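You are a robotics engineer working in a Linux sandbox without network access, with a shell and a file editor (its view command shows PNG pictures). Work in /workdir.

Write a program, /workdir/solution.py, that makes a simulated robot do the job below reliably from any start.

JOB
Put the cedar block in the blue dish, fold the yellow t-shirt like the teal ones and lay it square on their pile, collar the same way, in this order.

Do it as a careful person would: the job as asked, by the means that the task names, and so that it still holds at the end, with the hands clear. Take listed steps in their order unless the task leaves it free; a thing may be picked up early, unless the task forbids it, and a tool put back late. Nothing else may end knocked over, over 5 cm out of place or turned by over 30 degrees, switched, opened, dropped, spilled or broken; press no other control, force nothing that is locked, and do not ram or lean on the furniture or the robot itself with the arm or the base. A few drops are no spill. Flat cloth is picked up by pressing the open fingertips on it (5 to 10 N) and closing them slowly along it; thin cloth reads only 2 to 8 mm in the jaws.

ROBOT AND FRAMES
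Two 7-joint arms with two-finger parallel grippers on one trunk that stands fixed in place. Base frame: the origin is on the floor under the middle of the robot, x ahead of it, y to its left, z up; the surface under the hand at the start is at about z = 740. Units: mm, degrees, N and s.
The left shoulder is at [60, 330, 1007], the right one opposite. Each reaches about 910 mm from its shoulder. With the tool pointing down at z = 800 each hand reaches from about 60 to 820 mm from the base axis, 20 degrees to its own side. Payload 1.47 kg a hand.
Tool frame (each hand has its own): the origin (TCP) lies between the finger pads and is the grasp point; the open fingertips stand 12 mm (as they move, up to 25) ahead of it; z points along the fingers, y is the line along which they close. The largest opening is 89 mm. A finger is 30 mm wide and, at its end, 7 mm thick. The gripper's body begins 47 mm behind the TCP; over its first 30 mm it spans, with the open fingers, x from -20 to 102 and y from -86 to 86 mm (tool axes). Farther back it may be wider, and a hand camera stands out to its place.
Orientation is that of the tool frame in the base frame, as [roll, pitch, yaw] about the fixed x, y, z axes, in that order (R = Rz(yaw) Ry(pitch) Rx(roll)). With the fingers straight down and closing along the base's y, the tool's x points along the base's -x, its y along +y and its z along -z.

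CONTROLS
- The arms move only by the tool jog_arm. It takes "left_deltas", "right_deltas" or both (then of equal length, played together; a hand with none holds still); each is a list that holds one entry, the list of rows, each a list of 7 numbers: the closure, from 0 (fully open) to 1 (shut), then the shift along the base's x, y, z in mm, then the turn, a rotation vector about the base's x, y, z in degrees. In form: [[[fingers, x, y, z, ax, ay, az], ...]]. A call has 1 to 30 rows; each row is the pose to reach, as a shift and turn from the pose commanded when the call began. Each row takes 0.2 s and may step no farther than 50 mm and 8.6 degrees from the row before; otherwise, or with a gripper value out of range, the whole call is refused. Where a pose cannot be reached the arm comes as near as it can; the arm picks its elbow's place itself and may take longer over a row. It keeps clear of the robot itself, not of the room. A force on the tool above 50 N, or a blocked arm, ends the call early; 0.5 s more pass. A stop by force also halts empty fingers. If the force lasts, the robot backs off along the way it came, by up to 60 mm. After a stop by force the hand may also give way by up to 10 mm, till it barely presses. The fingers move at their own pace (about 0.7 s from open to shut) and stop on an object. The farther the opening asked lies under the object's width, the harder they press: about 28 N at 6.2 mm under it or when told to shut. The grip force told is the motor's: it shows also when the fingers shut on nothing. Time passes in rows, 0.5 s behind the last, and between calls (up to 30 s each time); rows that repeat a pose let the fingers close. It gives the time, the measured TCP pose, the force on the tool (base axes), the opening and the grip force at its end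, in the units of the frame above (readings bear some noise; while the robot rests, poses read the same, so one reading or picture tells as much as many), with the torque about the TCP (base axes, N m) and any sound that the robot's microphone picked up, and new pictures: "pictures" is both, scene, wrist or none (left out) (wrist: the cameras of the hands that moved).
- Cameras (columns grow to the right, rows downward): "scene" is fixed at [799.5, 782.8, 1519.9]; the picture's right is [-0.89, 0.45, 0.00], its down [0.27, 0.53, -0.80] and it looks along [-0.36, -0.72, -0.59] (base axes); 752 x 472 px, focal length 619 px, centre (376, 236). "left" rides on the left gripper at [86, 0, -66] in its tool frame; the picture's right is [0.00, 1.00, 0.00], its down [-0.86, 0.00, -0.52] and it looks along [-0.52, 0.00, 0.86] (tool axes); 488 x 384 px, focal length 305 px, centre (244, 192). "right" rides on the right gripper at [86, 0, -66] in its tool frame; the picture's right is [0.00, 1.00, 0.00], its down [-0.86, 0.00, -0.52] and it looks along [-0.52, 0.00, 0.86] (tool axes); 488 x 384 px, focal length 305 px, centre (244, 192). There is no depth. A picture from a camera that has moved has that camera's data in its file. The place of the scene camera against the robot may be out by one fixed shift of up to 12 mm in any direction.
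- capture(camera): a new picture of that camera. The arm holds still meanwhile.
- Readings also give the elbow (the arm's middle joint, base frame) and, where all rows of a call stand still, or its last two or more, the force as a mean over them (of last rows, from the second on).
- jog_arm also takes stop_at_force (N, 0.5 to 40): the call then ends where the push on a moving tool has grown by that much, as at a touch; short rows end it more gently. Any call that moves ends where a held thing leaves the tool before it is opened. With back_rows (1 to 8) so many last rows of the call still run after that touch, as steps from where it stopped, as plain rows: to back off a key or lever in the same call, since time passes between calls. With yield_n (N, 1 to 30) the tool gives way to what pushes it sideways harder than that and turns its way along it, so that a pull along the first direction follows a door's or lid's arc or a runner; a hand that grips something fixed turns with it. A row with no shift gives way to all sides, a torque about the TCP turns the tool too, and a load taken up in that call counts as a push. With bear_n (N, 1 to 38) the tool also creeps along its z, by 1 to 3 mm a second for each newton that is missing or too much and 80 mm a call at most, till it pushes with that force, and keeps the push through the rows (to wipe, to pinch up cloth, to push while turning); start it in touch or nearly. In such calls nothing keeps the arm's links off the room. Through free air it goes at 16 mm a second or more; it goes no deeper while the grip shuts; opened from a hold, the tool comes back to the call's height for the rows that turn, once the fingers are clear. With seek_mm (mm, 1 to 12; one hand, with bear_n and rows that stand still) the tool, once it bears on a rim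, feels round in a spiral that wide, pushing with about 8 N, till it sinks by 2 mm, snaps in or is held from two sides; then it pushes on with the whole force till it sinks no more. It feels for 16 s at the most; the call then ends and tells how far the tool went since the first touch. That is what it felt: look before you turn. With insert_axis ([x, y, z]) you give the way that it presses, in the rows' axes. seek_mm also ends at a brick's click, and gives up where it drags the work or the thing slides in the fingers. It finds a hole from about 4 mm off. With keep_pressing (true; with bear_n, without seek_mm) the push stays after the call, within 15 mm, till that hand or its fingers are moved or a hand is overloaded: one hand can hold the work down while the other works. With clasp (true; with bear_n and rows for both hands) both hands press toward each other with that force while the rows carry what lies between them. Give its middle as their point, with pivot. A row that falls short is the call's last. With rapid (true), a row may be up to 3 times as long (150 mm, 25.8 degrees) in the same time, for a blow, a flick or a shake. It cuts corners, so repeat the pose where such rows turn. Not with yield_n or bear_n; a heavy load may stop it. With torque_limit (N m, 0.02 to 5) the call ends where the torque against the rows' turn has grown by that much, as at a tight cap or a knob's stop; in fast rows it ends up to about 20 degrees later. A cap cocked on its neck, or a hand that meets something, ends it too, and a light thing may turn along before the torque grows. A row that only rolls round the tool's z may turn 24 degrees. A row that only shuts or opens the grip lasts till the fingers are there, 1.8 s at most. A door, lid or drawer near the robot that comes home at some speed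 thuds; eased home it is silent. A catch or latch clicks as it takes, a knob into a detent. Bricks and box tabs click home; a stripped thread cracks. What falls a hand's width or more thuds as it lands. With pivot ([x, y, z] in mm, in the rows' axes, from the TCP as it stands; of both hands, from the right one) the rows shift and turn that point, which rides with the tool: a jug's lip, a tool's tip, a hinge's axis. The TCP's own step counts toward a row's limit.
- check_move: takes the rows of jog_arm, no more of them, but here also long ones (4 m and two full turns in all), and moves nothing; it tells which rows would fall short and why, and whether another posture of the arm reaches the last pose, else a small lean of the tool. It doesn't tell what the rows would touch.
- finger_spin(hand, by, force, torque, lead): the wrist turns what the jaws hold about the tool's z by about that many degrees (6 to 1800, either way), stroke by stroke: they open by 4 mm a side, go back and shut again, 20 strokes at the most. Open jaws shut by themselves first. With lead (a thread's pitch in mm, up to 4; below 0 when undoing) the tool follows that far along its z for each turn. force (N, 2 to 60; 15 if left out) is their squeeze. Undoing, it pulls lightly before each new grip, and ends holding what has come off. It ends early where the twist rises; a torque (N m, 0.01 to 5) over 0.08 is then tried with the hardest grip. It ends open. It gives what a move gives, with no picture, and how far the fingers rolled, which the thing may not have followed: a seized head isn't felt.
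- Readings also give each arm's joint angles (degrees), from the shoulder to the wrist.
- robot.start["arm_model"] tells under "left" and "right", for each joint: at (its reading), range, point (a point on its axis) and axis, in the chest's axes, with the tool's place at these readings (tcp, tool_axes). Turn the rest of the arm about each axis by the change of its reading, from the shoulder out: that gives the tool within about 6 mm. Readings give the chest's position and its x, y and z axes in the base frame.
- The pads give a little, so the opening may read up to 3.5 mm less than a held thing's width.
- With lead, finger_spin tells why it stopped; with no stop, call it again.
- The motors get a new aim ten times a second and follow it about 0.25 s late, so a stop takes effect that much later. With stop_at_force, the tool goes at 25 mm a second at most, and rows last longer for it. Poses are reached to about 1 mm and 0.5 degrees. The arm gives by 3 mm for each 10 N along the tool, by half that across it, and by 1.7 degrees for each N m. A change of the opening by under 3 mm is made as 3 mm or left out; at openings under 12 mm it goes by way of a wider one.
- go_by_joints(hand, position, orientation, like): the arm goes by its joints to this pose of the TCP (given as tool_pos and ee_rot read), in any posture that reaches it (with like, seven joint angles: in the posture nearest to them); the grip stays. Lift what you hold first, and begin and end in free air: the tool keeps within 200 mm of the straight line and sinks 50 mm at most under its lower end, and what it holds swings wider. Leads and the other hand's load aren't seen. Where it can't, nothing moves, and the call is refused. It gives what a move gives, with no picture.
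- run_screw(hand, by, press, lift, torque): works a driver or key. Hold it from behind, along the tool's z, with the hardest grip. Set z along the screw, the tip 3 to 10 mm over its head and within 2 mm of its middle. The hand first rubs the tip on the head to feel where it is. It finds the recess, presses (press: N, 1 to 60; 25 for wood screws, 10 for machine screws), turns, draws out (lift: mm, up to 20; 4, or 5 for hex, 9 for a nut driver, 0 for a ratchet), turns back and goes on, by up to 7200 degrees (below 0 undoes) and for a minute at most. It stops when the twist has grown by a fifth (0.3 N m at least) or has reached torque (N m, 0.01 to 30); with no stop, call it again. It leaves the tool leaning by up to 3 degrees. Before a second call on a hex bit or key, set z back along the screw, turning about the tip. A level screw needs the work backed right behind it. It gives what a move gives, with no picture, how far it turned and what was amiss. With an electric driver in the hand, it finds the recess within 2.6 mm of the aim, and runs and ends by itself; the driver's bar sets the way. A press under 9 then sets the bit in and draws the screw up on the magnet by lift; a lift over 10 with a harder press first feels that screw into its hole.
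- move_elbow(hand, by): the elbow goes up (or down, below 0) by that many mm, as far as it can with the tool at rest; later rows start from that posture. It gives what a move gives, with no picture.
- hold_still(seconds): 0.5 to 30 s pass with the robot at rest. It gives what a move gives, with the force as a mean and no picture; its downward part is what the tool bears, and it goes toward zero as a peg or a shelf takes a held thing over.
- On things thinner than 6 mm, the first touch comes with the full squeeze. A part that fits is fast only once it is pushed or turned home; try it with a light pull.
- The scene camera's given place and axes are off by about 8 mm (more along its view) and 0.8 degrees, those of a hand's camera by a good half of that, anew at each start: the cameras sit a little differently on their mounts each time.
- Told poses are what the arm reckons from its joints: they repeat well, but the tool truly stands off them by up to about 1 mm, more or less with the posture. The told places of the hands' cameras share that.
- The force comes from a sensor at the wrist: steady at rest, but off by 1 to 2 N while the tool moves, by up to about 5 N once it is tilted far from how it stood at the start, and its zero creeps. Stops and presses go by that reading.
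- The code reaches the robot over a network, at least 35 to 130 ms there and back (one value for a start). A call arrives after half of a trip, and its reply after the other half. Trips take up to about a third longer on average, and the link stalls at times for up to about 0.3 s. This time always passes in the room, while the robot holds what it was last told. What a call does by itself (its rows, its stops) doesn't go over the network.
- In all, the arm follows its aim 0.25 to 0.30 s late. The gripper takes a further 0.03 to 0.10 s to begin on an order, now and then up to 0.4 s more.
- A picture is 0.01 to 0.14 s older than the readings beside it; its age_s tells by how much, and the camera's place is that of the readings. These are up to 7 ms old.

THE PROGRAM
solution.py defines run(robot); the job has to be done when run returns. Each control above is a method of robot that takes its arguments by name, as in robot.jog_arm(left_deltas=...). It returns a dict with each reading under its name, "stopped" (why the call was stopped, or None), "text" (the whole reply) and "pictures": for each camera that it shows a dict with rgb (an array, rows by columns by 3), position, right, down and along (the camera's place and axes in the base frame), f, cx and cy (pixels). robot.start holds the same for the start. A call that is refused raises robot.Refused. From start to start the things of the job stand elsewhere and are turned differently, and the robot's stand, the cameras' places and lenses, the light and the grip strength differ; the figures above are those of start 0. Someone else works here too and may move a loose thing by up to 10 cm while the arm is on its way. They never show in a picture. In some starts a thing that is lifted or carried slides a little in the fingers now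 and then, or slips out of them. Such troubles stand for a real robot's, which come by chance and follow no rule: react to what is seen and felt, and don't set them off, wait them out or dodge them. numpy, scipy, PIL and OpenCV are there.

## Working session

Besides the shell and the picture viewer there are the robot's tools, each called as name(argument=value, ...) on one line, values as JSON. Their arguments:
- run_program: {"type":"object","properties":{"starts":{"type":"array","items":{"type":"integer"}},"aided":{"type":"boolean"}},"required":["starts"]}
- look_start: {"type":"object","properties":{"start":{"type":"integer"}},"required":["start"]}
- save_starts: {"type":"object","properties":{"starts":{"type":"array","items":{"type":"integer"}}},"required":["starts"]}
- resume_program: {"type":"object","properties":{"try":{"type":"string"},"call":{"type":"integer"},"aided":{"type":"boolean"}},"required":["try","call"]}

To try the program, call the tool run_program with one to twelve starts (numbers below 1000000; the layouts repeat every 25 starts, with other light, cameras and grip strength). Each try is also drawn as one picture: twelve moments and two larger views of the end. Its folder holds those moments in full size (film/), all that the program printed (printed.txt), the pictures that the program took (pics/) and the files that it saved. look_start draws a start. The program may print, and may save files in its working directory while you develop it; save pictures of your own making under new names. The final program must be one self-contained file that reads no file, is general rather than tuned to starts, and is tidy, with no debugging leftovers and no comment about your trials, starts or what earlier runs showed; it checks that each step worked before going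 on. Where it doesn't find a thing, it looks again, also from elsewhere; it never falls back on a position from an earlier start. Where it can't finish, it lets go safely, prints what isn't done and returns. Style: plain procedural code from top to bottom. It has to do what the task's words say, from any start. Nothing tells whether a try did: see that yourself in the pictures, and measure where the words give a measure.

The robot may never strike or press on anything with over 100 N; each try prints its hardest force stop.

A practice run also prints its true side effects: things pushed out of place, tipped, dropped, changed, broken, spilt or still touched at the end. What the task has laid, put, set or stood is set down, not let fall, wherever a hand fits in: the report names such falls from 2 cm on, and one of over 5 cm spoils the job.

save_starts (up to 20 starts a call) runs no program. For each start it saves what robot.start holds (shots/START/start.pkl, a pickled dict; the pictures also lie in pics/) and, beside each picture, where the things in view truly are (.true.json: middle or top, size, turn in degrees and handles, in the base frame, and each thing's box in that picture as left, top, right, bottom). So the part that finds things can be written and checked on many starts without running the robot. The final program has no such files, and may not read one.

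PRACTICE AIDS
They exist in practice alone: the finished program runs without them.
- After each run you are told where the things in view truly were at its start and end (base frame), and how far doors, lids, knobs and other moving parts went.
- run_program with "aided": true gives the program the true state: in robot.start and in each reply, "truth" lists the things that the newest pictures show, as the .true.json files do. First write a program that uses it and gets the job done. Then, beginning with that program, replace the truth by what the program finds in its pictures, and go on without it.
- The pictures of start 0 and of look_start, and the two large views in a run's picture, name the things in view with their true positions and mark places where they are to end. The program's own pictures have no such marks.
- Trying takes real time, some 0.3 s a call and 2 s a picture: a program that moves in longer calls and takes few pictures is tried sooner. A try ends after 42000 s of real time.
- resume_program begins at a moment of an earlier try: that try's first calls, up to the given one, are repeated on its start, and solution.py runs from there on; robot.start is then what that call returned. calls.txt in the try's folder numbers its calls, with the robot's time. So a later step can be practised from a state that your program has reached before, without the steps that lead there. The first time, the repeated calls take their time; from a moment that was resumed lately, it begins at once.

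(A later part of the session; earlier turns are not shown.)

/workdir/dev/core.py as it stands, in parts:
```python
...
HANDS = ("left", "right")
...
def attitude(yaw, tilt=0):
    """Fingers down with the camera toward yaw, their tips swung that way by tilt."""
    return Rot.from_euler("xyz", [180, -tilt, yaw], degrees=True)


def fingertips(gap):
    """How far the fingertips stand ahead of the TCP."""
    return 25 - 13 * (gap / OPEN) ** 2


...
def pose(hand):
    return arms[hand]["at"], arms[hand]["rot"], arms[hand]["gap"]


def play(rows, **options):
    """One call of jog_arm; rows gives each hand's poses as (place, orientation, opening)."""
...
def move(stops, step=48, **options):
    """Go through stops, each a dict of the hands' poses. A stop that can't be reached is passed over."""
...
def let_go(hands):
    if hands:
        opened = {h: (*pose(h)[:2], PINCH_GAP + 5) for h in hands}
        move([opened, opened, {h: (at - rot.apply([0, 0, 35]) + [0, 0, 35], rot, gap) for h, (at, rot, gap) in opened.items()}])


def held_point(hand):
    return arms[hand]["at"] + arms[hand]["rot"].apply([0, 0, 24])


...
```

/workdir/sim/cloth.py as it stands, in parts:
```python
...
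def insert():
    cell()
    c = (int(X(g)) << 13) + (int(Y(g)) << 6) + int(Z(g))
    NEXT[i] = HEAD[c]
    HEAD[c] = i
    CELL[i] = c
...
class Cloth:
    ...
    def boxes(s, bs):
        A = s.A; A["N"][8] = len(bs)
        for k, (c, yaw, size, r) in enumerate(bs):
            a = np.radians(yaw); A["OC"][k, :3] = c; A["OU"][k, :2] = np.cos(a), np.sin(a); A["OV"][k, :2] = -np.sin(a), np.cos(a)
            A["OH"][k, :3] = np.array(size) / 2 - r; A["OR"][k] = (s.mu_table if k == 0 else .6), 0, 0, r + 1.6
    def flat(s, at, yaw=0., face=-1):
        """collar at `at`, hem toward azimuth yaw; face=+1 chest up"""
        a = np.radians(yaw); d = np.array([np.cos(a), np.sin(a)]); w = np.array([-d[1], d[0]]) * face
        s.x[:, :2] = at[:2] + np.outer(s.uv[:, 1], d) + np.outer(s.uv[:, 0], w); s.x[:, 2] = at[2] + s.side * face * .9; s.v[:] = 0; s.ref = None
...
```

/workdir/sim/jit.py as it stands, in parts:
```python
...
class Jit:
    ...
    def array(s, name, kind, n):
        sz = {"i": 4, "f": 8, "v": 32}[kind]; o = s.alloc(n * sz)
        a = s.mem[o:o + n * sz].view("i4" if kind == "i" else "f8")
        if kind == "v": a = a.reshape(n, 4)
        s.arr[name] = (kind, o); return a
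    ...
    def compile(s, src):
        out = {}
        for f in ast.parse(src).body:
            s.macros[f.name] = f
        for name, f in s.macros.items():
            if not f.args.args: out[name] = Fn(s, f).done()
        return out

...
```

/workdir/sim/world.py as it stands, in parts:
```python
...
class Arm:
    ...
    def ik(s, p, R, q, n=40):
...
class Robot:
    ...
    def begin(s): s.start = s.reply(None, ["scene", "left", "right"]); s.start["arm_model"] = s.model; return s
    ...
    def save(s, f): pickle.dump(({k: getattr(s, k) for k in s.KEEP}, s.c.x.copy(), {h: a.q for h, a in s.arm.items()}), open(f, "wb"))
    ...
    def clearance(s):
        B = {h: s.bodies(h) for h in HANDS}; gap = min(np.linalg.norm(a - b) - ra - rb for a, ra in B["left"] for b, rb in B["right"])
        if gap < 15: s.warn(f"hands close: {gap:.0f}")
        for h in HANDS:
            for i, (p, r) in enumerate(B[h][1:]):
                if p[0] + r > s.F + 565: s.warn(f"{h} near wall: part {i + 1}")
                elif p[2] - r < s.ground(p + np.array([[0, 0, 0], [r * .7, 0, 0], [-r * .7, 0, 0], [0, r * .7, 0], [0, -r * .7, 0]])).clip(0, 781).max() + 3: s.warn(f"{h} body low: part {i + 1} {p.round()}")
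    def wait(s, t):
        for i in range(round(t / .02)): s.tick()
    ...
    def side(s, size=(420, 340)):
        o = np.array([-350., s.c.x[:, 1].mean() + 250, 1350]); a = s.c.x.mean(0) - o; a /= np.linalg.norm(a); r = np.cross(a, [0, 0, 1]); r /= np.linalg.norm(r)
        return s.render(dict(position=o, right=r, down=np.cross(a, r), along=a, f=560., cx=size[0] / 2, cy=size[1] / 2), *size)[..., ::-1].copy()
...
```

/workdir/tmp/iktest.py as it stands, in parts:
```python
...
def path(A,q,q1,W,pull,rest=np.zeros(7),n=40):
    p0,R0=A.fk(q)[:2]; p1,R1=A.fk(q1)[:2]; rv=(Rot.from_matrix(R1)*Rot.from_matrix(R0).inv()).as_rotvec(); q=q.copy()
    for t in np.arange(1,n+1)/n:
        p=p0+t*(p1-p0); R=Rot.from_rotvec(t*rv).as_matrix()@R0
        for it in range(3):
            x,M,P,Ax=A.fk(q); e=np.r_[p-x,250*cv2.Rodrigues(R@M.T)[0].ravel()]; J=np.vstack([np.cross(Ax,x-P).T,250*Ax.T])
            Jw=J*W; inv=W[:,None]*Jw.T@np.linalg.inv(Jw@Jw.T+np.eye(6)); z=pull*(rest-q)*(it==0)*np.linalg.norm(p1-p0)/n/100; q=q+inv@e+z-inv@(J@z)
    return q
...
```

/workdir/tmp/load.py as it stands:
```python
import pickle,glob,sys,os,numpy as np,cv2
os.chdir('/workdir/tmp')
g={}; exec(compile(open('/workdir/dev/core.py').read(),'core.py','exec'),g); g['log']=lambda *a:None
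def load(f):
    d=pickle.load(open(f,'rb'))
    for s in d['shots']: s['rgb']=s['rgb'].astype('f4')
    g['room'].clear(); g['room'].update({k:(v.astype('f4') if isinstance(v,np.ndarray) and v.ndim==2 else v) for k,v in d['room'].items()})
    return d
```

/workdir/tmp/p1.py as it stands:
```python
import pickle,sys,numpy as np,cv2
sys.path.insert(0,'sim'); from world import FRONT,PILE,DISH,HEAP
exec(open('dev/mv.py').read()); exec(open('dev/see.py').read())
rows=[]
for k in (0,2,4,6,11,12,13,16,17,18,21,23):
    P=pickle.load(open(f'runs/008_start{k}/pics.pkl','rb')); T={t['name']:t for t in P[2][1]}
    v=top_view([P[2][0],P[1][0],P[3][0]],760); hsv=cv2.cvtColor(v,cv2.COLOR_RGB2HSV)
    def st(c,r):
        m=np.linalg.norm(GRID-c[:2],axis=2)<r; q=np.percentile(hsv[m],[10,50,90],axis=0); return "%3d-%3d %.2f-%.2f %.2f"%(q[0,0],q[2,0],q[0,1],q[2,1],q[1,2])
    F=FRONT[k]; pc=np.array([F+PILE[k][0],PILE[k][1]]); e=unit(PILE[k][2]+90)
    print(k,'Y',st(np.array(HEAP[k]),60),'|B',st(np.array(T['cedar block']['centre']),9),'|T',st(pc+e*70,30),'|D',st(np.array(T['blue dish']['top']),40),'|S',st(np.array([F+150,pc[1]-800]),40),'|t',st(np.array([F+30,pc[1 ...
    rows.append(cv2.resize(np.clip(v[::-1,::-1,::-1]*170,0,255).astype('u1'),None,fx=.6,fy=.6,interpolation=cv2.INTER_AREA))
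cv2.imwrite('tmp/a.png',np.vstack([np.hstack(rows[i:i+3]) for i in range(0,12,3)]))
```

View /workdir/tmp/a.png

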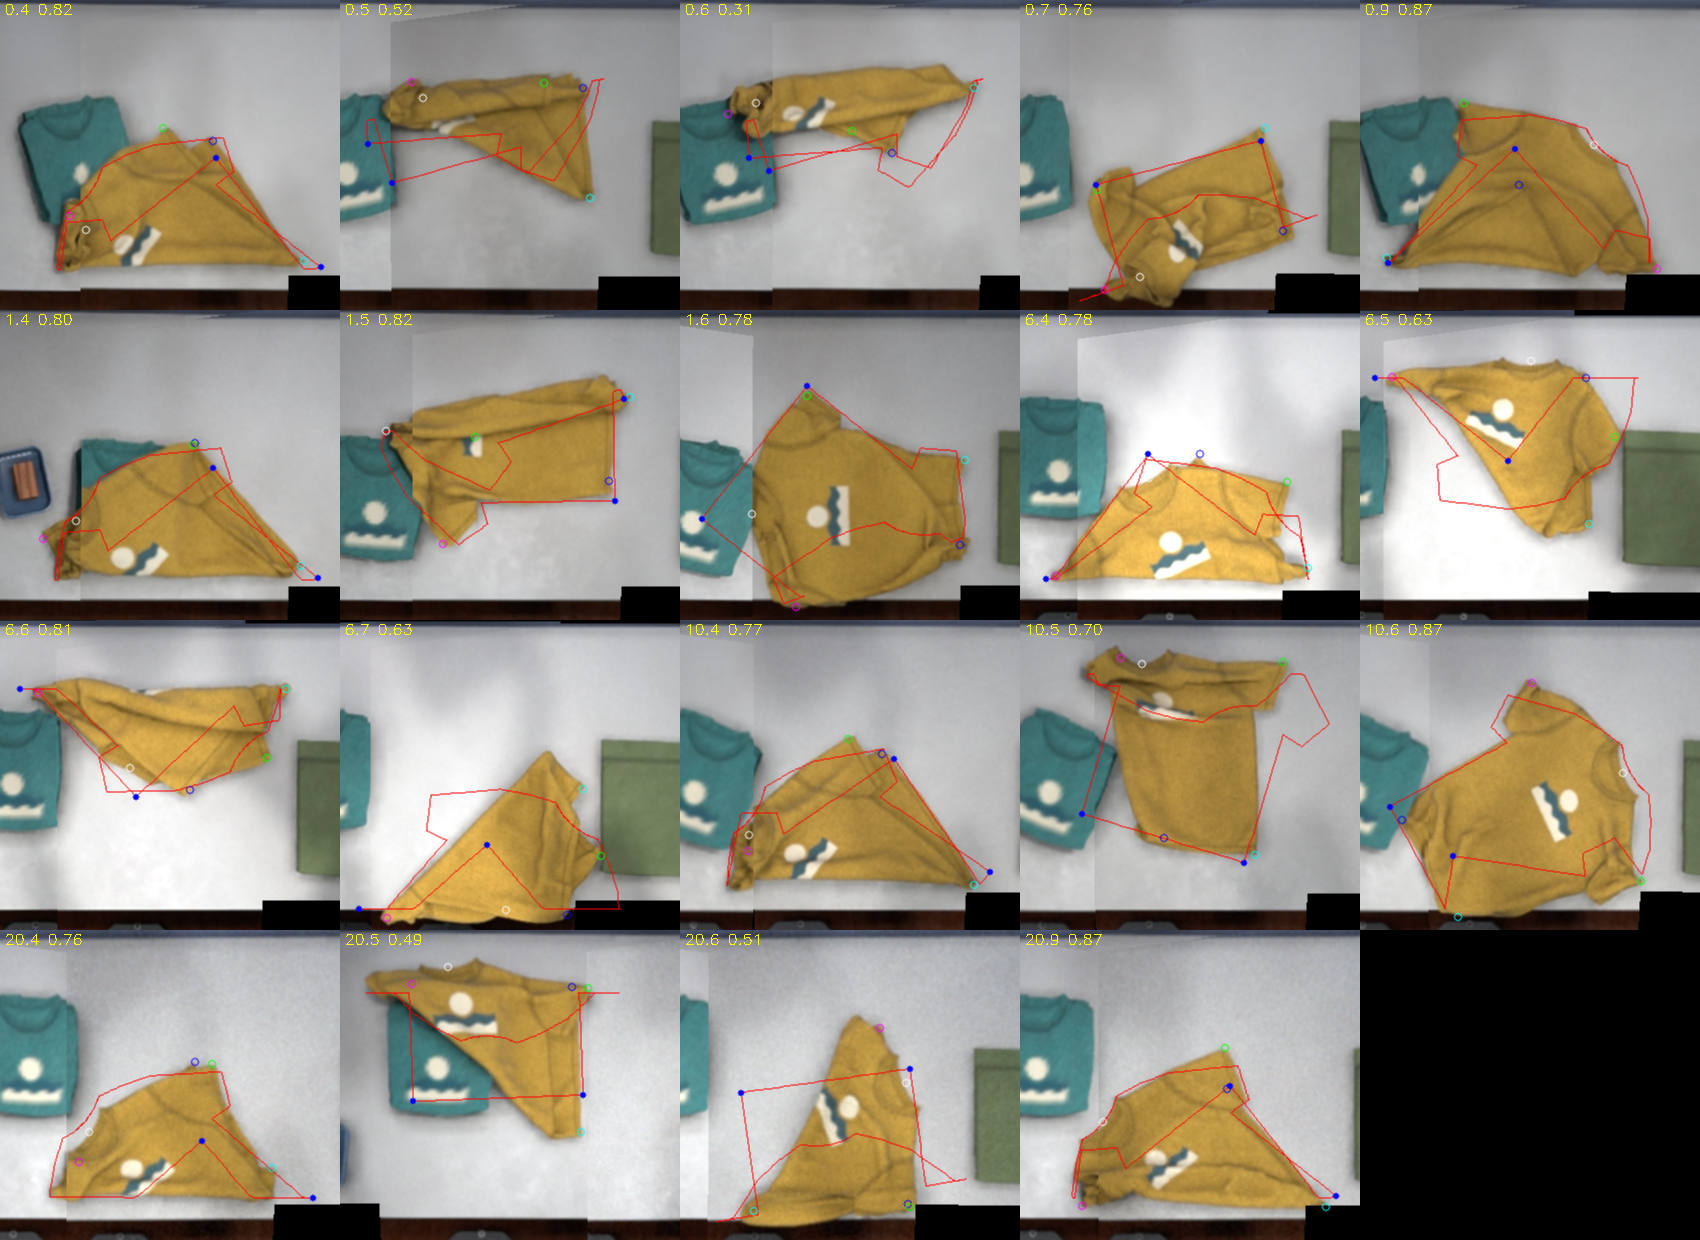

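```bash
cd /workdir; for k in 1 10; do awk '/===== 7/,/===== 8/' runs/009_start$k/log.txt | cut -c1-330 | grep -v =====; done; cat dev/p1.py; cut -c1-420 runs/010_start10/printed.txt | head -14
```

```text
216.4 print [ 456. -346.] 9.6 sun 45 1 band [ 42. 119.] 3716 1368
216.4 chest [1. 1. 1.]
216.4 hem (0, None, 0, 0)
216.4 halved 244.75 [0.4  0.64]
216.4 pile way [6, 8, 1837, 1270] 1 left far; fold 244.75
216.4 pinch left [ 568. -222.] yaw -2 tilt 18.0 askew -12
216.4 pinch right [ 403. -250.] yaw 8 tilt 38.0 askew -1
221.3       | l [574, -221, 770] w40.3 f[3, 0, 1] q[-113, -70, 144, 52, 24, 53, 42] r [400, -250, 770] w40.0 f[-4, 0, 7] q[81, -1, -72, 162, -24, 8, 24] 
223.2       | l [577, -228, 771] w4.7 f[2, 0, 7] q[-114, -72, 144, 48, 24, 53, 42] r [401, -250, 770] w4.4 f[-1, -1, 6] q[82, -1, -71, 162, -23, 9, 24] 
228.2       | l [628, 33, 1168] w3.9 f[0, -1, 0] q[-131, -31, 141, 51, 21, 87, 5] r [444, 42, 1173] w4.4 f[1, 0, -1] q[65, 1, -12, 88, -20, 77, 57] 
229.7       | l [632, 32, 1146] w3.9 f[0, 0, 0] q[-142, -33, 160, 47, 12, 90, 9] r [445, 42, 1165] w4.4 f[1, 0, -1] q[65, 1, -12, 90, -21, 76, 58] 
229.7 SHORT 0 of 19 352 time_s: 229.7
left_tool_pos: [631.8, 31.5, 1146.1]
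left_ee_rot: [177.1, -11.7, -13.4]
left_contact_force: [-0.1, -0.3, -0.3]
left_wrist_torque: [0.03, -0.01, 0.0]
left_grip_width: 3.9
left_grasp_force: 2.9
left_joint angles: [-142.5, -32.6, 160.4, 47.0, 11.5, 89.8, 9.4]
left_elbow: [229.1, 222.0, 12
234.1       | l [638, 88, 821] w3.9 f[0, -1, 0] q[-131, -45, 145, 85, 28, 59, -6] r [448, 102, 819] w4.4 f[0, -1, 1] q[66, 26, -14, 115, -31, 29, 82] 
236.1       | l [637, 88, 890] w44.7 f[0, 0, 0] q[-131, -40, 144, 81, 24, 67, -4] r [433, 102, 885] w44.5 f[1, 0, 0] q[67, 17, -13, 115, -29, 38, 79] 
240.3       | l [364, 5, 1294] w88.9 f[0, 0, 0] q[-82, 17, 156, 90, -44, 92, 67] r [364, -405, 1295] w88.9 f[1, 0, -1] q[55, -62, -20, 113, -42, 91, 25] 
181.5 print [ 379. -299.] 0.1 sun 45 1 band [ 42. 116.] 3584 1296
181.5 chest [1. 1. 1.]
181.5 hem (np.float64(0.3113312067994818), array([ 558., -353.]), np.float64(-184.57392125990086), np.float64(125.39936203984452))
181.5 halved 243.21 [0.92 0.73]
181.5 pile way [23, 7, 1173, 19] 1 right far; fold 243.21
181.5 pinch right [ 511. -195.] yaw 2 tilt 0.0 askew 2
181.5 pinch left [ 345. -195.] yaw -2 tilt 20 askew -2
185.4       | l [350, -196, 772] w40.0 f[-1, 0, 5] q[-62, -61, 118, 103, 50, 43, 38] r [512, -194, 768] w40.4 f[-1, 1, 6] q[-29, 28, 46, 127, -34, 37, 39] 
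188.4       | l [351, -196, 772] w5.2 f[0, 0, 7] q[-62, -61, 118, 103, 50, 42, 38] r [512, -194, 769] w6.8 f[0, 0, 6] q[-29, 28, 45, 127, -34, 37, 40] 
190.5       | l [348, -223, 1015] w4.8 f[1, 0, 0] q[-57, -51, 98, 85, 33, 68, 44] r [511, -228, 1058] w6.8 f[-1, 0, -1] q[-51, -7, 60, 106, 7, 78, 6] 
190.5 SHORT 5 of 22 422 time_s: 190.5
left_tool_pos: [348.4, -222.9, 1014.8]
left_ee_rot: [-179.8, -25.0, -1.4]
left_contact_force: [0.9, 0.0, 0.1]
left_wrist_torque: [-0.02, -0.03, 0.0]
left_grip_width: 4.8
left_grasp_force: 28.4
left_joint angles: [-57.2, -50.9, 98.1, 85.3, 33.1, 68.1, 44.1]
left_elbow: [-22.0, 107.0, 11
193.7       | l [487, 142, 1174] w4.8 f[0, 0, -1] q[-26, -27, 37, 111, 23, 67, -18] r [631, 75, 1177] w6.5 f[-1, 1, 0] q[14, 39, 49, 45, -35, 80, 68] 
198.6       | l [511, 196, 820] w4.8 f[0, -1, 2] q[-35, 11, 45, 147, -33, 1, 16] r [658, 134, 821] w6.5 f[-1, 0, 1] q[22, 68, 38, 47, -40, 63, 72] 
200.9       | l [497, 203, 885] w44.9 f[0, 0, 0] q[-104, 15, 115, 149, -30, 15, 12] r [653, 129, 890] w45.1 f[0, 0, 0] q[21, 63, 43, 46, -40, 70, 72] 
204.9       | l [318, 79, 1295] w88.8 f[0, 0, 0] q[-83, 33, 165, 102, -48, 100, 71] r [317, -330, 1295] w88.3 f[-1, 1, 0] q[-12, -59, 3, 120, 9, 80, -8] 

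import time
def probe(stops):
    d={}
    for h in stops[0]:
        at,rot,_=pose(h)
        d[h+"_deltas"]=[[[float(v) for v in (1-s[h][2]/OPEN,*(s[h][0]-at),*(s[h][1]*rot.inv()).as_rotvec(degrees=True))] for s in stops]]
    try: return arms["robot"].check_move(**d)
    except arms["robot"].Refused as e: return {"text":"REFUSED "+str(e)}
def tipose(h,xy,z,rot,gap=0):
    p=np.array([*xy,z]); rot=within_reach(h,p-within_reach(h,p,rot).apply([0,0,24]),rot); return (p-rot.apply([0,0,24]),rot,gap)
def run(robot):
    arms.update(robot=robot, **{h: {"gap": OPEN, "mount": np.zeros(2)} for h in HANDS}); note(robot.start); unfold_arms()
    move([{"left":camera_pose([350,150,1400],12),"right":camera_pose([350,-260,1400],12)}])
    for L,R in (((455,-292),(788,-352)),((497,-175),(751,-183)),((350,-196),(512,-194)),((450,100),(450,-300))):
        t=time.time()
        r=probe([{h:tipose(h,xy,z,attitude(0,10),40) for h,xy in zip(HANDS,(L,R))} for z in (880,770,1100)])
        print(L,R,round(time.time()-t,2),{k:v for k,v in r.items() if k not in("text","pictures")},'\n',r["text"],'\n')
    st=[{h:tipose(h,xy,z,attitude(0,10),40) for h,xy in zip(HANDS,((497,-175),(751,-183)))} for z in (1000,)]
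    for k in range(3):
        rows=between({h:pose(h) for h in HANDS},st[0],48)
        r=play({h:[row[h] for row in rows] for h in HANDS}); print(r["text"][-700:], '\n', [k for k in r],'\n')
    print(robot.move_elbow(hand="right",by=200)["text"][-500:])
    print(robot.capture(camera="scene")["text"][:100])
(455, -292) (788, -352) 3.45 {'stopped': None, 'every row is in reach': '', 'truth': [{'name': 'cedar block', 'centre': [567.0, 83.0, 791.0], 'size': [70.0, 40.0, 20.0], 'yaw': -101.0, 'tilt': 0, 'foot_top_z': [781.0, 801.0]}, {'name': 'blue dish', 'top': [515.0, 319.0, 744.0], 'size': [82.0, 112.0], 'yaw': 101.0}, {'name': 'yellow t-shirt', 'centre': [729.0, -373.0, 775.0], 'corners': [[625.0, -366.0, 746.0], [687.0
 every row is in reach 

(497, -175) (751, -183) 0.76 {'stopped': None, 'every row is in reach': '', 'truth': [{'name': 'cedar block', 'centre': [567.0, 83.0, 791.0], 'size': [70.0, 40.0, 20.0], 'yaw': -101.0, 'tilt': 0, 'foot_top_z': [781.0, 801.0]}, {'name': 'blue dish', 'top': [515.0, 319.0, 744.0], 'size': [82.0, 112.0], 'yaw': 101.0}, {'name': 'yellow t-shirt', 'centre': [729.0, -373.0, 775.0], 'corners': [[625.0, -366.0, 746.0], [687.0
 every row is in reach 

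(350, -196) (512, -194) 2.37 {'stopped': None, 'left hand would fall short': 'row 1 (row 1: the arm would meet the other arm; short by 74.0 mm and 5.0 degrees; no clear posture reaches the last pose from here; it does with the tool turned by [-15.0, 0.0, -3.0] degrees about the base axes)', 'truth': [{'name': 'cedar block', 'centre': [567.0, 83.0, 791.0], 'size': [70.0, 40.0, 20.0], 'yaw': -101.0, 'tilt': 0, 'foot_to
 left hand would fall short: row 1 (row 1: the arm would meet the other arm; short by 74.0 mm and 5.0 degrees; no clear posture reaches the last pose from here; it does with the tool turned by [-15.0, 0.0, -3.0] degrees about the base axes) 

(450, 100) (450, -300) 0.84 {'stopped': None, 'every row is in reach': '', 'truth': [{'name': 'cedar block', 'centre': [567.0, 83.0, 791.0], 'size': [70.0, 40.0, 20.0], 'yaw': -101.0, 'tilt': 0, 'foot_top_z': [781.0, 801.0]}, {'name': 'blue dish', 'top': [515.0, 319.0, 744.0], 'size': [82.0, 112.0], 'yaw': 101.0}, {'name': 'yellow t-shirt', 'centre': [729.0, -373.0, 775.0], 'corners': [[625.0, -366.0, 746.0], [687.0,
 every row is in reach 

st_torque: [0.01, 0.0, 0.01]
left_grip_width: 40.4
```

```bash
cd /workdir; cat > tmp/v11.py <<'E'
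from load import *
ims=[]
for k in (1,10):
    d=load(f'/workdir/runs/009_start{k}/s08.pkl'); s=d['shots'][0]
    v=g['top_view'](d['shots'],789); im=np.clip(cv2.cvtColor(v,cv2.COLOR_HSV2BGR)*190,0,255).astype('u1')
    c=((g['room']['pile'][0]-g['GRID'][0,0])/2)[::-1]; ims.append(cv2.resize(cv2.getRectSubPix(im,(190,190),tuple(map(float,c)))[::-1,::-1],(472,472),interpolation=cv2.INTER_CUBIC))
    ims.append(cv2.imread(f'/workdir/runs/009_start{k}/g07_draped.png'))
cv2.imwrite('a.png',np.vstack([np.hstack(ims[:2]),np.hstack(ims[2:])]))
E
cd tmp; python3 v11.py
```

```text
(no output)
```

View /workdir/tmp/a.png

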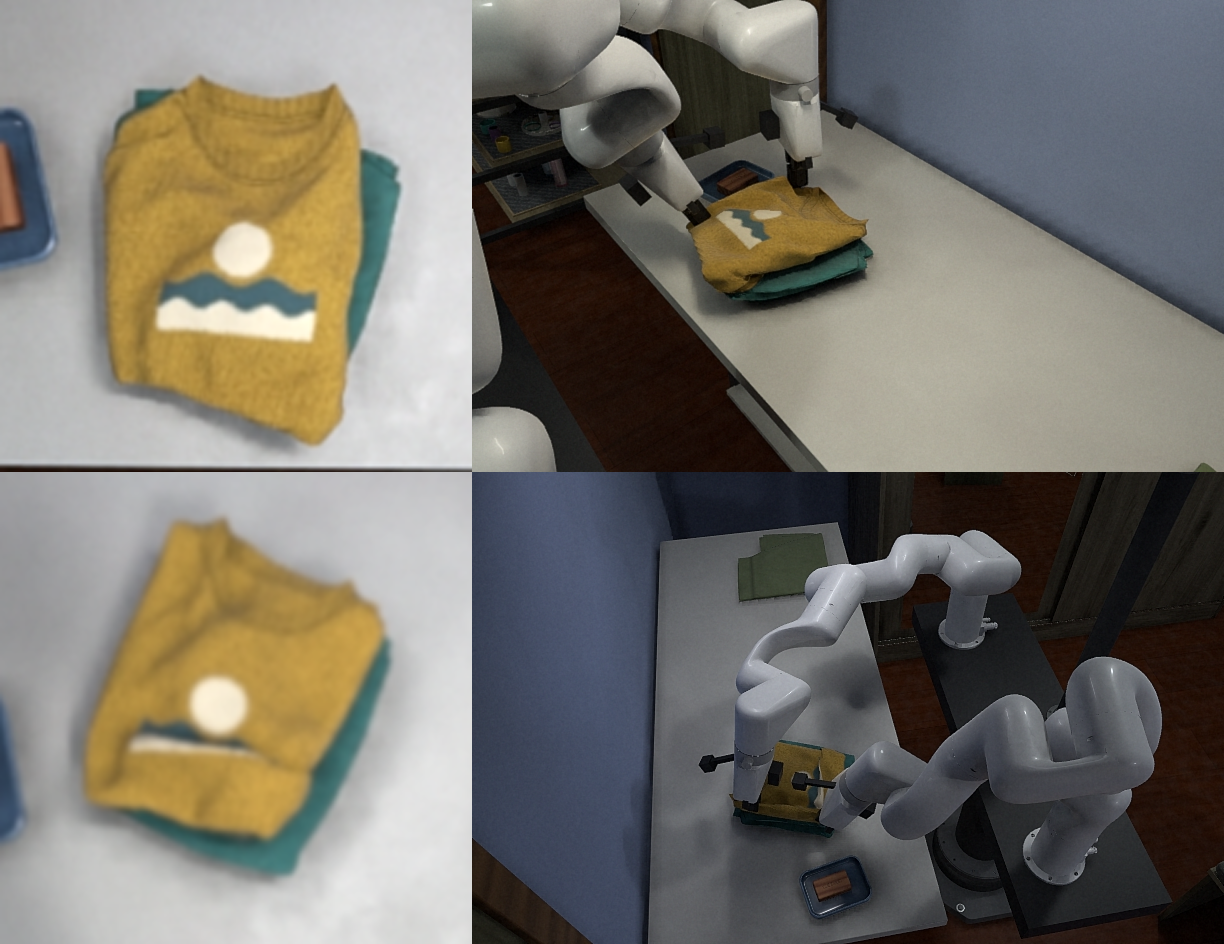

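```bash
cd /workdir; for f in sim/t1.py sim/t2.py sim/t3.py; do echo "## $f"; cut -c1-240 $f; done; sed -n 282,338p sim/cloth.py | cut -c1-200
```

```text
## sim/t1.py
import sys, time, os
sys.path.insert(0,'/workdir/sim'); os.chdir('/workdir/tmp')
from world import *
exec(open('/workdir/dev/lib0.py').read()+open('/workdir/dev/lib1.py').read()+open('/workdir/dev/lib2.py').read())
kw=eval(sys.argv[2]); k=5; ims=[]; t0=time.time()
rb=Robot(k,**kw); rb.c.flat(np.array([rb.F+500,-230,744.]),180,1); rb.begin(); F=S['front']=FRONT[k]; py=PILEY[k]
setup(rb)
near = np.array([F + 70, py - 230]); far = np.array([min(F + 430, 760), py - 600])
t=rb.c.x[rb.c.near(-232,165)][:2]
t=min([rb.c.x[rb.c.near(s*232,165)][:2] for s in (1,-1)],key=lambda p:-p[1])
yaw = pinch_many({"right": (t, 45, 50)})["right"]; ims.append(rb.top())
lay_out(yaw, far, near, 1370)
im, m = survey("s2", [py - 300, py - 500]); ims.append(rb.top())
t, az = far_tip(m, near); t2, az2 = far_tip(m, far)
move(right=[([450, -560, 1000], down(180))])
joints_to("left", [400, py + 50, 1000], down(180 - 40), [30, -10, 0, 110, 0, 60, 0])
yaws = pinch_many({"left": (t2, az2 + 90, 50), "right": (t, az + 90, 50)})
yc = py - 370; x0 = min(F + 430, 720)
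def two(x, z, s, g=None):
    pl, pr = np.array([x, yc + s / 2, z]), np.array([x, yc - s / 2, z])
    return [(pl, pose(pl, -20, "left"), g)], [(pr, pose(pr, 0, "right"), g)]
def go(*stops, **kw):
    L, R = [], []
    for st in stops:
        l, r = two(*st); L += l; R += r
    return move(left=L, right=R, **kw)
go((F + 200, 950, 440), (F + 250, 1180, 470), step=50)
for s in (510, 540, 560, 580, 600):
    r = go((F + 250, 1180, s), hold=1); print(s, r["right_contact_force"], r["left_contact_force"])
    if abs(r["right_contact_force"][1] - r["left_contact_force"][1]) > 4: break
ims.append(rb.side())
go((x0 + 20, 1150, s), (x0 - 60, 1080, s), (F + 130, 810, s), (F + 90, 772, s), step=48)
move(left=[(None, None, .45)] * 2, right=[(None, None, .45)] * 2); rb.wait(1); ims.append(rb.top())
sheet(ims,4,sys.argv[1]); print(rb.t, rb.active, time.time()-t0)
## sim/t2.py
import sys, time, os
sys.path.insert(0,'/workdir/sim'); os.chdir('/workdir/tmp')
from world import *
exec(open('/workdir/dev/mv.py').read())
def trial(a, kw, k=5, slack=0, tilt=45, gap=40, fold=244):
    rb=Robot(k,verbose=False,**kw); F=rb.F; py=PILE[k][1]; yc=py-350; rb.c.flat(np.array([F+30,yc,744.]),0,-1); rb.quiet=0; rb.wait(.5); rb.begin(); begin(rb); ims=[]
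    for h,y in (("left",yc+200),("right",yc-200)): note(rb.go_by_joints(h,[400,y,950],[180,0,0],[0,-10,0,110,0,60,0]))
    d=np.interp(a,[56,105,155,253],[0,22,52,153]); sl=np.degrees(np.arctan(np.interp(a,[80,130,150,170],[.45,.6,.7,1.03]))); d+=(gap/2-3)/np.cos(np.radians(sl))
    pinch({"left":((F+30+d,yc+a),-sl,gap),"right":((F+30+d,yc-a),sl,gap)})
    def at(x,z,t=0): return {h:((x,yc+s*(a-slack),z),lean(-t,0)*down(0)) for h,s in (("left",1),("right",-1))}
    L=467-d-12; up=fold-d-12; xf=F+40; xh=xf+L-up-10
    carry([at(F+120,900),at(xh,742+L+30),at(xh,742+L+30)]); ims.append(rb.side())
    stops=[at(xh+10,742+L),at(xf-15,742+up+5)]+[at(xf+up*np.sin(t),752+(up-8)*np.cos(t)**1.2,tilt*t/1.57) for t in np.linspace(.3,1.57,6)]
    carry(stops,step=40); ims.append(rb.side()); let_go(HANDS,away=(30,0,60)); rb.wait(.5); ims.append(rb.top(f=1.3))
    return ims
ims=[]
for arg in sys.argv[2:]:
    r=eval("trial(%s)"%arg); cv2.putText(r[0],arg,(4,30),0,.5,(255,255,255)); ims.append(np.vstack(r))
sheet(ims,len(ims),sys.argv[1])
## sim/t3.py
import sys, time, os
sys.path.insert(0,'/workdir/sim'); os.chdir('/workdir/tmp')
from world import *
exec(open('/workdir/dev/mv.py').read())
def trial(kw, k=5, gap=40, fold=240, side=1, hem=True):
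    rb=Robot(k,verbose=True,**kw); F=rb.F; py=PILE[k][1]; yc=py-350; rb.c.flat(np.array([F+490,yc,744.]),180,1); rb.quiet=0; rb.wait(.5); rb.begin(); begin(rb); ims=[]
    for h,y in (("left",yc+200),("right",yc-200)): note(rb.go_by_joints(h,[400,y,950],[180,0,0],[0,-10,0,110,0,60,0]))
    X=lambda a,d: min([rb.c.x[rb.c.near(s*abs(a),d)][:2] for s in (1,-1)],key=lambda p:-p[1]*np.sign(a))
    def at(x,z,a,t=0): return {h:((x,yc+s*a,z),lean(t,0)*down(0)) for h,s in (("left",1),("right",-1))}
    if hem:
        pinch({"left":((F+23+18,yc+152),0,gap),"right":((F+23+18,yc-152),0,gap)}); L=467-30
        carry([at(F+120,900,152),at(F+420,742+L+30,152),at(F+420,742+L+30,152)]); ims.append(rb.side())
        carry([at(F+440,742+L,152),at(F+20,752,152)],step=40); let_go(HANDS); rb.wait(.5); ims.append(rb.top())
    l,r=X(170,fold),X(-170,fold); u=(l-r)/np.linalg.norm(l-r)
    pinch({"left":(l-18*u,0,gap),"right":(r+18*u,0,gap)}); a=np.linalg.norm(l-r)/2-18; L=fold-15
    carry([at(F+230,900,a),at(F+290,742+L+30,a),at(F+290,742+L+30,a)]); ims.append(rb.side())
    carry([at(F+290,742+L,a),at(F+50,760,a)],step=40); let_go(HANDS); rb.wait(.5); ims.append(rb.top(f=1.3))
    n,f=X(side*104,fold-25),X(side*104,52); print(n,f)
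    move({"left":[([330,yc+250,900],None,None)]})
    pinch({"left":(n,90,gap),"right":(f,90,gap)}); S=np.linalg.norm(f-n)
    pc=np.array(rb.box['pile'][0][:2]); pa=rb.box['pile'][1]; yaw={h:now['yaw'][h] for h in HANDS}
    def on(c,ang,w,z,t=0):
        e=unit(ang); v=unit(ang+90)*side
        return {h:((*(c+e*al+v*w),z),lean(t,ang+90*side)*down(yaw[h]+ang)) for h,al in (("left",-120+22),("right",-120+22+S))}
    c0=n+[98,-side*104]; Z=783
    carry([on(c0,0,90,900),on(c0,0,60,Z+350),on(pc,pa,45,Z+360),on(pc,pa,45,Z+360)]); ims.append(rb.side())
    W=196
    carry([on(pc,pa,45,Z+335),on(pc,pa,-115,Z+W)]+[on(pc,pa,-100+W*np.sin(t),Z+14+(W-14)*np.cos(t)**1.1) for t in np.linspace(.3,1.57,6)],step=40); ims.append(rb.side())
    let_go(HANDS); rb.wait(.5); ims.append(rb.top(pc,f=1.8))
    return ims
ims=[]
for arg in sys.argv[2:]:
    r=eval("trial(%s)"%arg); cv2.putText(r[0],arg,(4,30),0,.5,(255,255,255)); ims+=r
sheet([cv2.resize(i,None,fx=.66,fy=.66,interpolation=cv2.INTER_AREA) for i in ims],len(r),sys.argv[1])
class Cloth:
    def __init__(s, lb=15., thick=3.2, mu=.5, mu_table=.6, drag=1.5, air=.004, dt=.0005, sp=15., squash=.02):
        s.uv, s.side, T1, T2 = mesh(sp); n = s.n = len(s.uv); s.dt = dt; s.mu_table = mu_table
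        u = s.uv
        def orient(T, sign):
            d1, d2 = u[T[:, 1]] - u[T[:, 0]], u[T[:, 2]] - u[T[:, 0]]
            f = (d1[:, 0] * d2[:, 1] - d1[:, 1] * d2[:, 0]) * sign < 0; T = T.copy(); T[f] = T[f][:, ::-1]; return T
        T1, T2 = orient(T1, 1), orient(T2, -1); s.tri = T1
        edges = {}; bends = []
        for T in (T1,):
            d = {}
            for t in T:
                for k in range(3): d.setdefault(tuple(sorted((t[k], t[(k + 1) % 3]))), []).append(t[(k + 2) % 3])
            for e, o in d.items():
                edges[e] = 1
                if len(o) == 2: bends.append((*e, *o))
        rng = np.random.default_rng(1)
        edges = rng.permutation(np.array(list(edges))); bends = rng.permutation(np.array(bends)); s.edges = edges
        def cot(a, b): return (a * b).sum(1) / abs(a[:, 0] * b[:, 1] - a[:, 1] * b[:, 0])
        x0, x1, x2, x3 = [u[bends[:, k]] for k in range(4)]
        c01, c02, c03, c04 = cot(x1 - x0, x2 - x0), cot(x1 - x0, x3 - x0), cot(x0 - x1, x2 - x1), cot(x0 - x1, x3 - x1)
        ar = lambda a, b: abs(a[:, 0] * b[:, 1] - a[:, 1] * b[:, 0]) / 2
        K = np.column_stack([c03 + c04, c01 + c02, -c01 - c03, -c02 - c04]) * np.sqrt(1 / (ar(x1 - x0, x2 - x0) + ar(x1 - x0, x3 - x0)))[:, None]
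        s.area = ar(u[s.tri[:, 1]] - u[s.tri[:, 0]], u[s.tri[:, 2]] - u[s.tri[:, 0]]).sum()
        j = s.j = Jit(); A = s.A = {}
        for names, kind, size in (("XX P V NRM SC UV", "v", n), ("LO HI BK", "v", 8000), ("E T B NEXT CELL AI", "i", 32000), ("EL", "f", 8000), ("HEAD", "i", 80 << 13), ("VT", "i", 400000), ("EE", "i"
            for nm in names.split(): A[nm] = j.array(nm, kind, size)
        for nm, v in dict(WIDE=thick + 4.5, THICK=thick, AHEAD=4 * dt, DRAG=1 - drag * dt, GDT=[0, 0, 9810 * dt, 0], DT=dt, IDT=1 / dt, BEND=9810 * lb ** 3 / (s.area / n) * dt * dt, BDAMP=.01 / dt, ST
            A[nm] = j.var(nm); A[nm][:] = v
        A["HEAD"][:] = -1; A["E"][:edges.size] = edges.ravel(); A["T"][:s.tri.size] = s.tri.ravel(); A["B"][:bends.size] = bends.ravel(); A["BK"][:len(K)] = K
        A["EL"][:len(edges)] = np.linalg.norm(u[edges[:, 0]] - u[edges[:, 1]], axis=1); A["N"][:4] = n, len(edges), len(bends), len(s.tri); A["N"][9] = 1
        A["UV"][:, :2] = u; A["UV"][:, 2] = s.side
        s.f = j.compile(SRC); s.x = A["XX"][:, :3]; s.v = A["V"][:, :3]; s.ref = None; s.boxes([])
    def boxes(s, bs):
        A = s.A; A["N"][8] = len(bs)
        for k, (c, yaw, size, r) in enumerate(bs):
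            a = np.radians(yaw); A["OC"][k, :3] = c; A["OU"][k, :2] = np.cos(a), np.sin(a); A["OV"][k, :2] = -np.sin(a), np.cos(a)
            A["OH"][k, :3] = np.array(size) / 2 - r; A["OR"][k] = (s.mu_table if k == 0 else .6), 0, 0, r + 1.6
    def flat(s, at, yaw=0., face=-1):
        """collar at `at`, hem toward azimuth yaw; face=+1 chest up"""
        a = np.radians(yaw); d = np.array([np.cos(a), np.sin(a)]); w = np.array([-d[1], d[0]]) * face
        s.x[:, :2] = at[:2] + np.outer(s.uv[:, 1], d) + np.outer(s.uv[:, 0], w); s.x[:, 2] = at[2] + s.side * face * .9; s.v[:] = 0; s.ref = None
    def step(s, n):
        f = s.f
        for k in range(n // 4):
            if s.ref is not None: d = s.x - s.ref; d = d[s.edges[::7, 0]]
            if s.ref is None or s.age >= 12 or np.abs(d - d.mean(0)).max() > 3.5 and s.age >= 3: f["broad"](); f["normals"](); s.ref = s.x.copy(); s.age = 0
            s.age += 1; f["narrow"]()
            for i in range(4): f["sub"]()
    def near(s, a, d): return np.argmin(np.hypot(s.uv[:, 0] - a, s.uv[:, 1] - d))

if __name__ == "__main__":
    import time
    c = Cloth(); print(c.A["N"], c.area); c.boxes([((600, 0, 720), 0, (575, 1330, 40), 3)]); c.flat(np.array([380, 0, 744.]))
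    t = time.time(); c.step(2000); print(time.time() - t, c.A["N"], c.x[:, 2].min(), c.x[:, 2].max(), np.abs(c.v).max())
    for k in ("broad", "narrow", "sub"):
        t = time.time(); [c.f[k]() for i in range(100)]; print(k, (time.time() - t) * 10, "ms")
```

```bash
cd /workdir; python3 - <<'E'
import sys; sys.path.insert(0,'dev'); from ed import Ed
e=Ed('/workdir/sim/world.py')
e("z = (it < 3) * (-.05 * q * [0, 0, 1, 0, 1, 0, 0] - .3","z = (it < 3) * (-.3")
e("q, err = s.arm[h].ik(*goal[h], s.arm[h].q); n = max","q, err = (s.arm[h].q, 0) if s.free else s.arm[h].ik(*goal[h], s.arm[h].q); n = max")
e("            s.clearance()\n            if s.lost","            if not s.free: s.clearance()\n            if s.lost")
e("    Refused = Refused\n","    Refused = Refused; free = False\n")
e.save()
E
cat > sim/t4.py <<'E'
import sys, os, time
sys.path.insert(0,'/workdir/sim'); os.chdir('/workdir/tmp')
from world import *
g={}; exec(compile(open('/workdir/dev/core.py').read(),'core.py','exec'),g); g['log']=lambda *a:None; g['within_reach']=lambda h,p,r:r
globals().update({k:g[k] for k in 'move play pose attitude fingertips let_go held_point unit shifted length azimuth'.split()})
def pinch(spots,yaw,gap=40):
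    r=attitude(yaw); move([{h:(np.array([*p,745+dz+fingertips(gap)]),r,gap) for h,p in spots.items()} for dz in (110,20,0)])
    play({h:[(pose(h)[0],r,(1-t)*gap) for t in (0,.25,.5,.75,1,1)] for h in spots},bear_n=6)
def carry(path,yaw,step=42):
    """path: (forward along x, z) for both hands, relative to where they pinched"""
    move([{h:(np.array([*(P0[h]+[dx,0]),z+24]),attitude(yaw),0) for h in HANDS} for dx,z in path],step=step)
def rot(a):
    c=rb.c; m=c.x[:,:2].mean(0); c.x[:,:2]=(c.x[:,:2]-m)@Rot.from_euler('z',a,degrees=True).as_matrix()[:2,:2].T+[620,-330]; c.ref=None
def X(a,d): return rb.c.x[rb.c.near(a,d)][:2].copy()
def take(a,b,yaw=90):
    global P0
    l,r=sorted((a,b),key=lambda p:-p[1]); pinch({'left':l,'right':r},yaw); P0={h:held_point(h)[:2] for h in HANDS}
DR=[(30,370),(30,340),(-140,175),(-140,165),(-20,85),(55,35),(90,14)]
def drape():
    carry([(15,900),(45,1130)]+[(74,1110)]*5,90); ims.append(rb.side((300,240))); carry([(104-o,740+z) for o,z in DR[1:]],90,36); let_go(HANDS); rb.wait(.5); top()
def half(L=236):
    carry([(0,870)]+[(L+45,740+L+40)]*4,90); ims.append(rb.side((300,240))); carry([(L+45,748+L),(L-35,700+L),(L/2,740+L/2),(0,756)],90); let_go(HANDS); rb.wait(.5); top()
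def top(): ims.append(rb.top(size=(300,240),f=1.1))
def trial(order,**kw):
    global rb,ims
    rb=Robot(20,verbose=False,**kw); rb.free=True; rb.film=None; rb.box={'table':((600,0,720),0,(2000,3000,40),3)}; rb.c.boxes(list(rb.box.values())); ims=[]
    rb.c.flat(np.array([850,-330,744.]),180,1); rb.quiet=0; rb.wait(.5); rb.begin(); g['arms'].update(robot=rb,**{h:{'gap':89} for h in HANDS}); g['note'](rb.start)
    near=lambda d: min((X(s*104,d) for s in (1,-1)),key=lambda p:p[0])
    if order=='FG':
        take(X(150,236),X(-150,236)); half(); rot(-90); take(near(52),near(218)); drape()
    else:
        rot(-90); take(near(50),near(440)); drape(); rot(90)
        if order=='GF': take(X(82,238),X(-82,238)); half()
        else:
            take(X(80,40),X(-80,40)); L=425
            carry([(0,870)]+[(-20,740+L+30)]*4,90); ims.append(rb.side((300,240)))
            carry([(-10,740+L),(-235,940),(-235,930)]+[(-200+195*np.sin(t),756+172*np.cos(t)**1.1) for t in np.linspace(.3,1.57,6)],90); let_go(HANDS); rb.wait(.5); top()
    cv2.putText(ims[0],order+str(kw),(3,12),0,.45,(255,255,255)); ims[-1]=rb.top(size=(300,240),f=1.7); return np.hstack(ims)
rows=[eval('trial(%s)'%a) for a in sys.argv[2:]]; cv2.imwrite(sys.argv[1],np.vstack(rows))
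E
cd sim; (timeout 570 python3 t4.py a1.png "'FG',lb=12" "'FG',lb=18" "'FG',lb=25" "'GZ',lb=12" "'GZ',lb=18" & timeout 570 python3 t4.py a2.png "'GF',lb=12" "'GF',lb=15" "'GF',lb=18" "'GF',lb=25" "'GZ',lb=25"; wait) 2>&1 | tail; cd ../tmp; python3 -c "
import cv2,numpy as np
cv2.imwrite('a.png',cv2.resize(np.hstack([cv2.imread('a1.png'),cv2.imread('a2.png')]),None,fx=.8,fy=.8,interpolation=cv2.INTER_AREA))"
```

```text
(no output)
```

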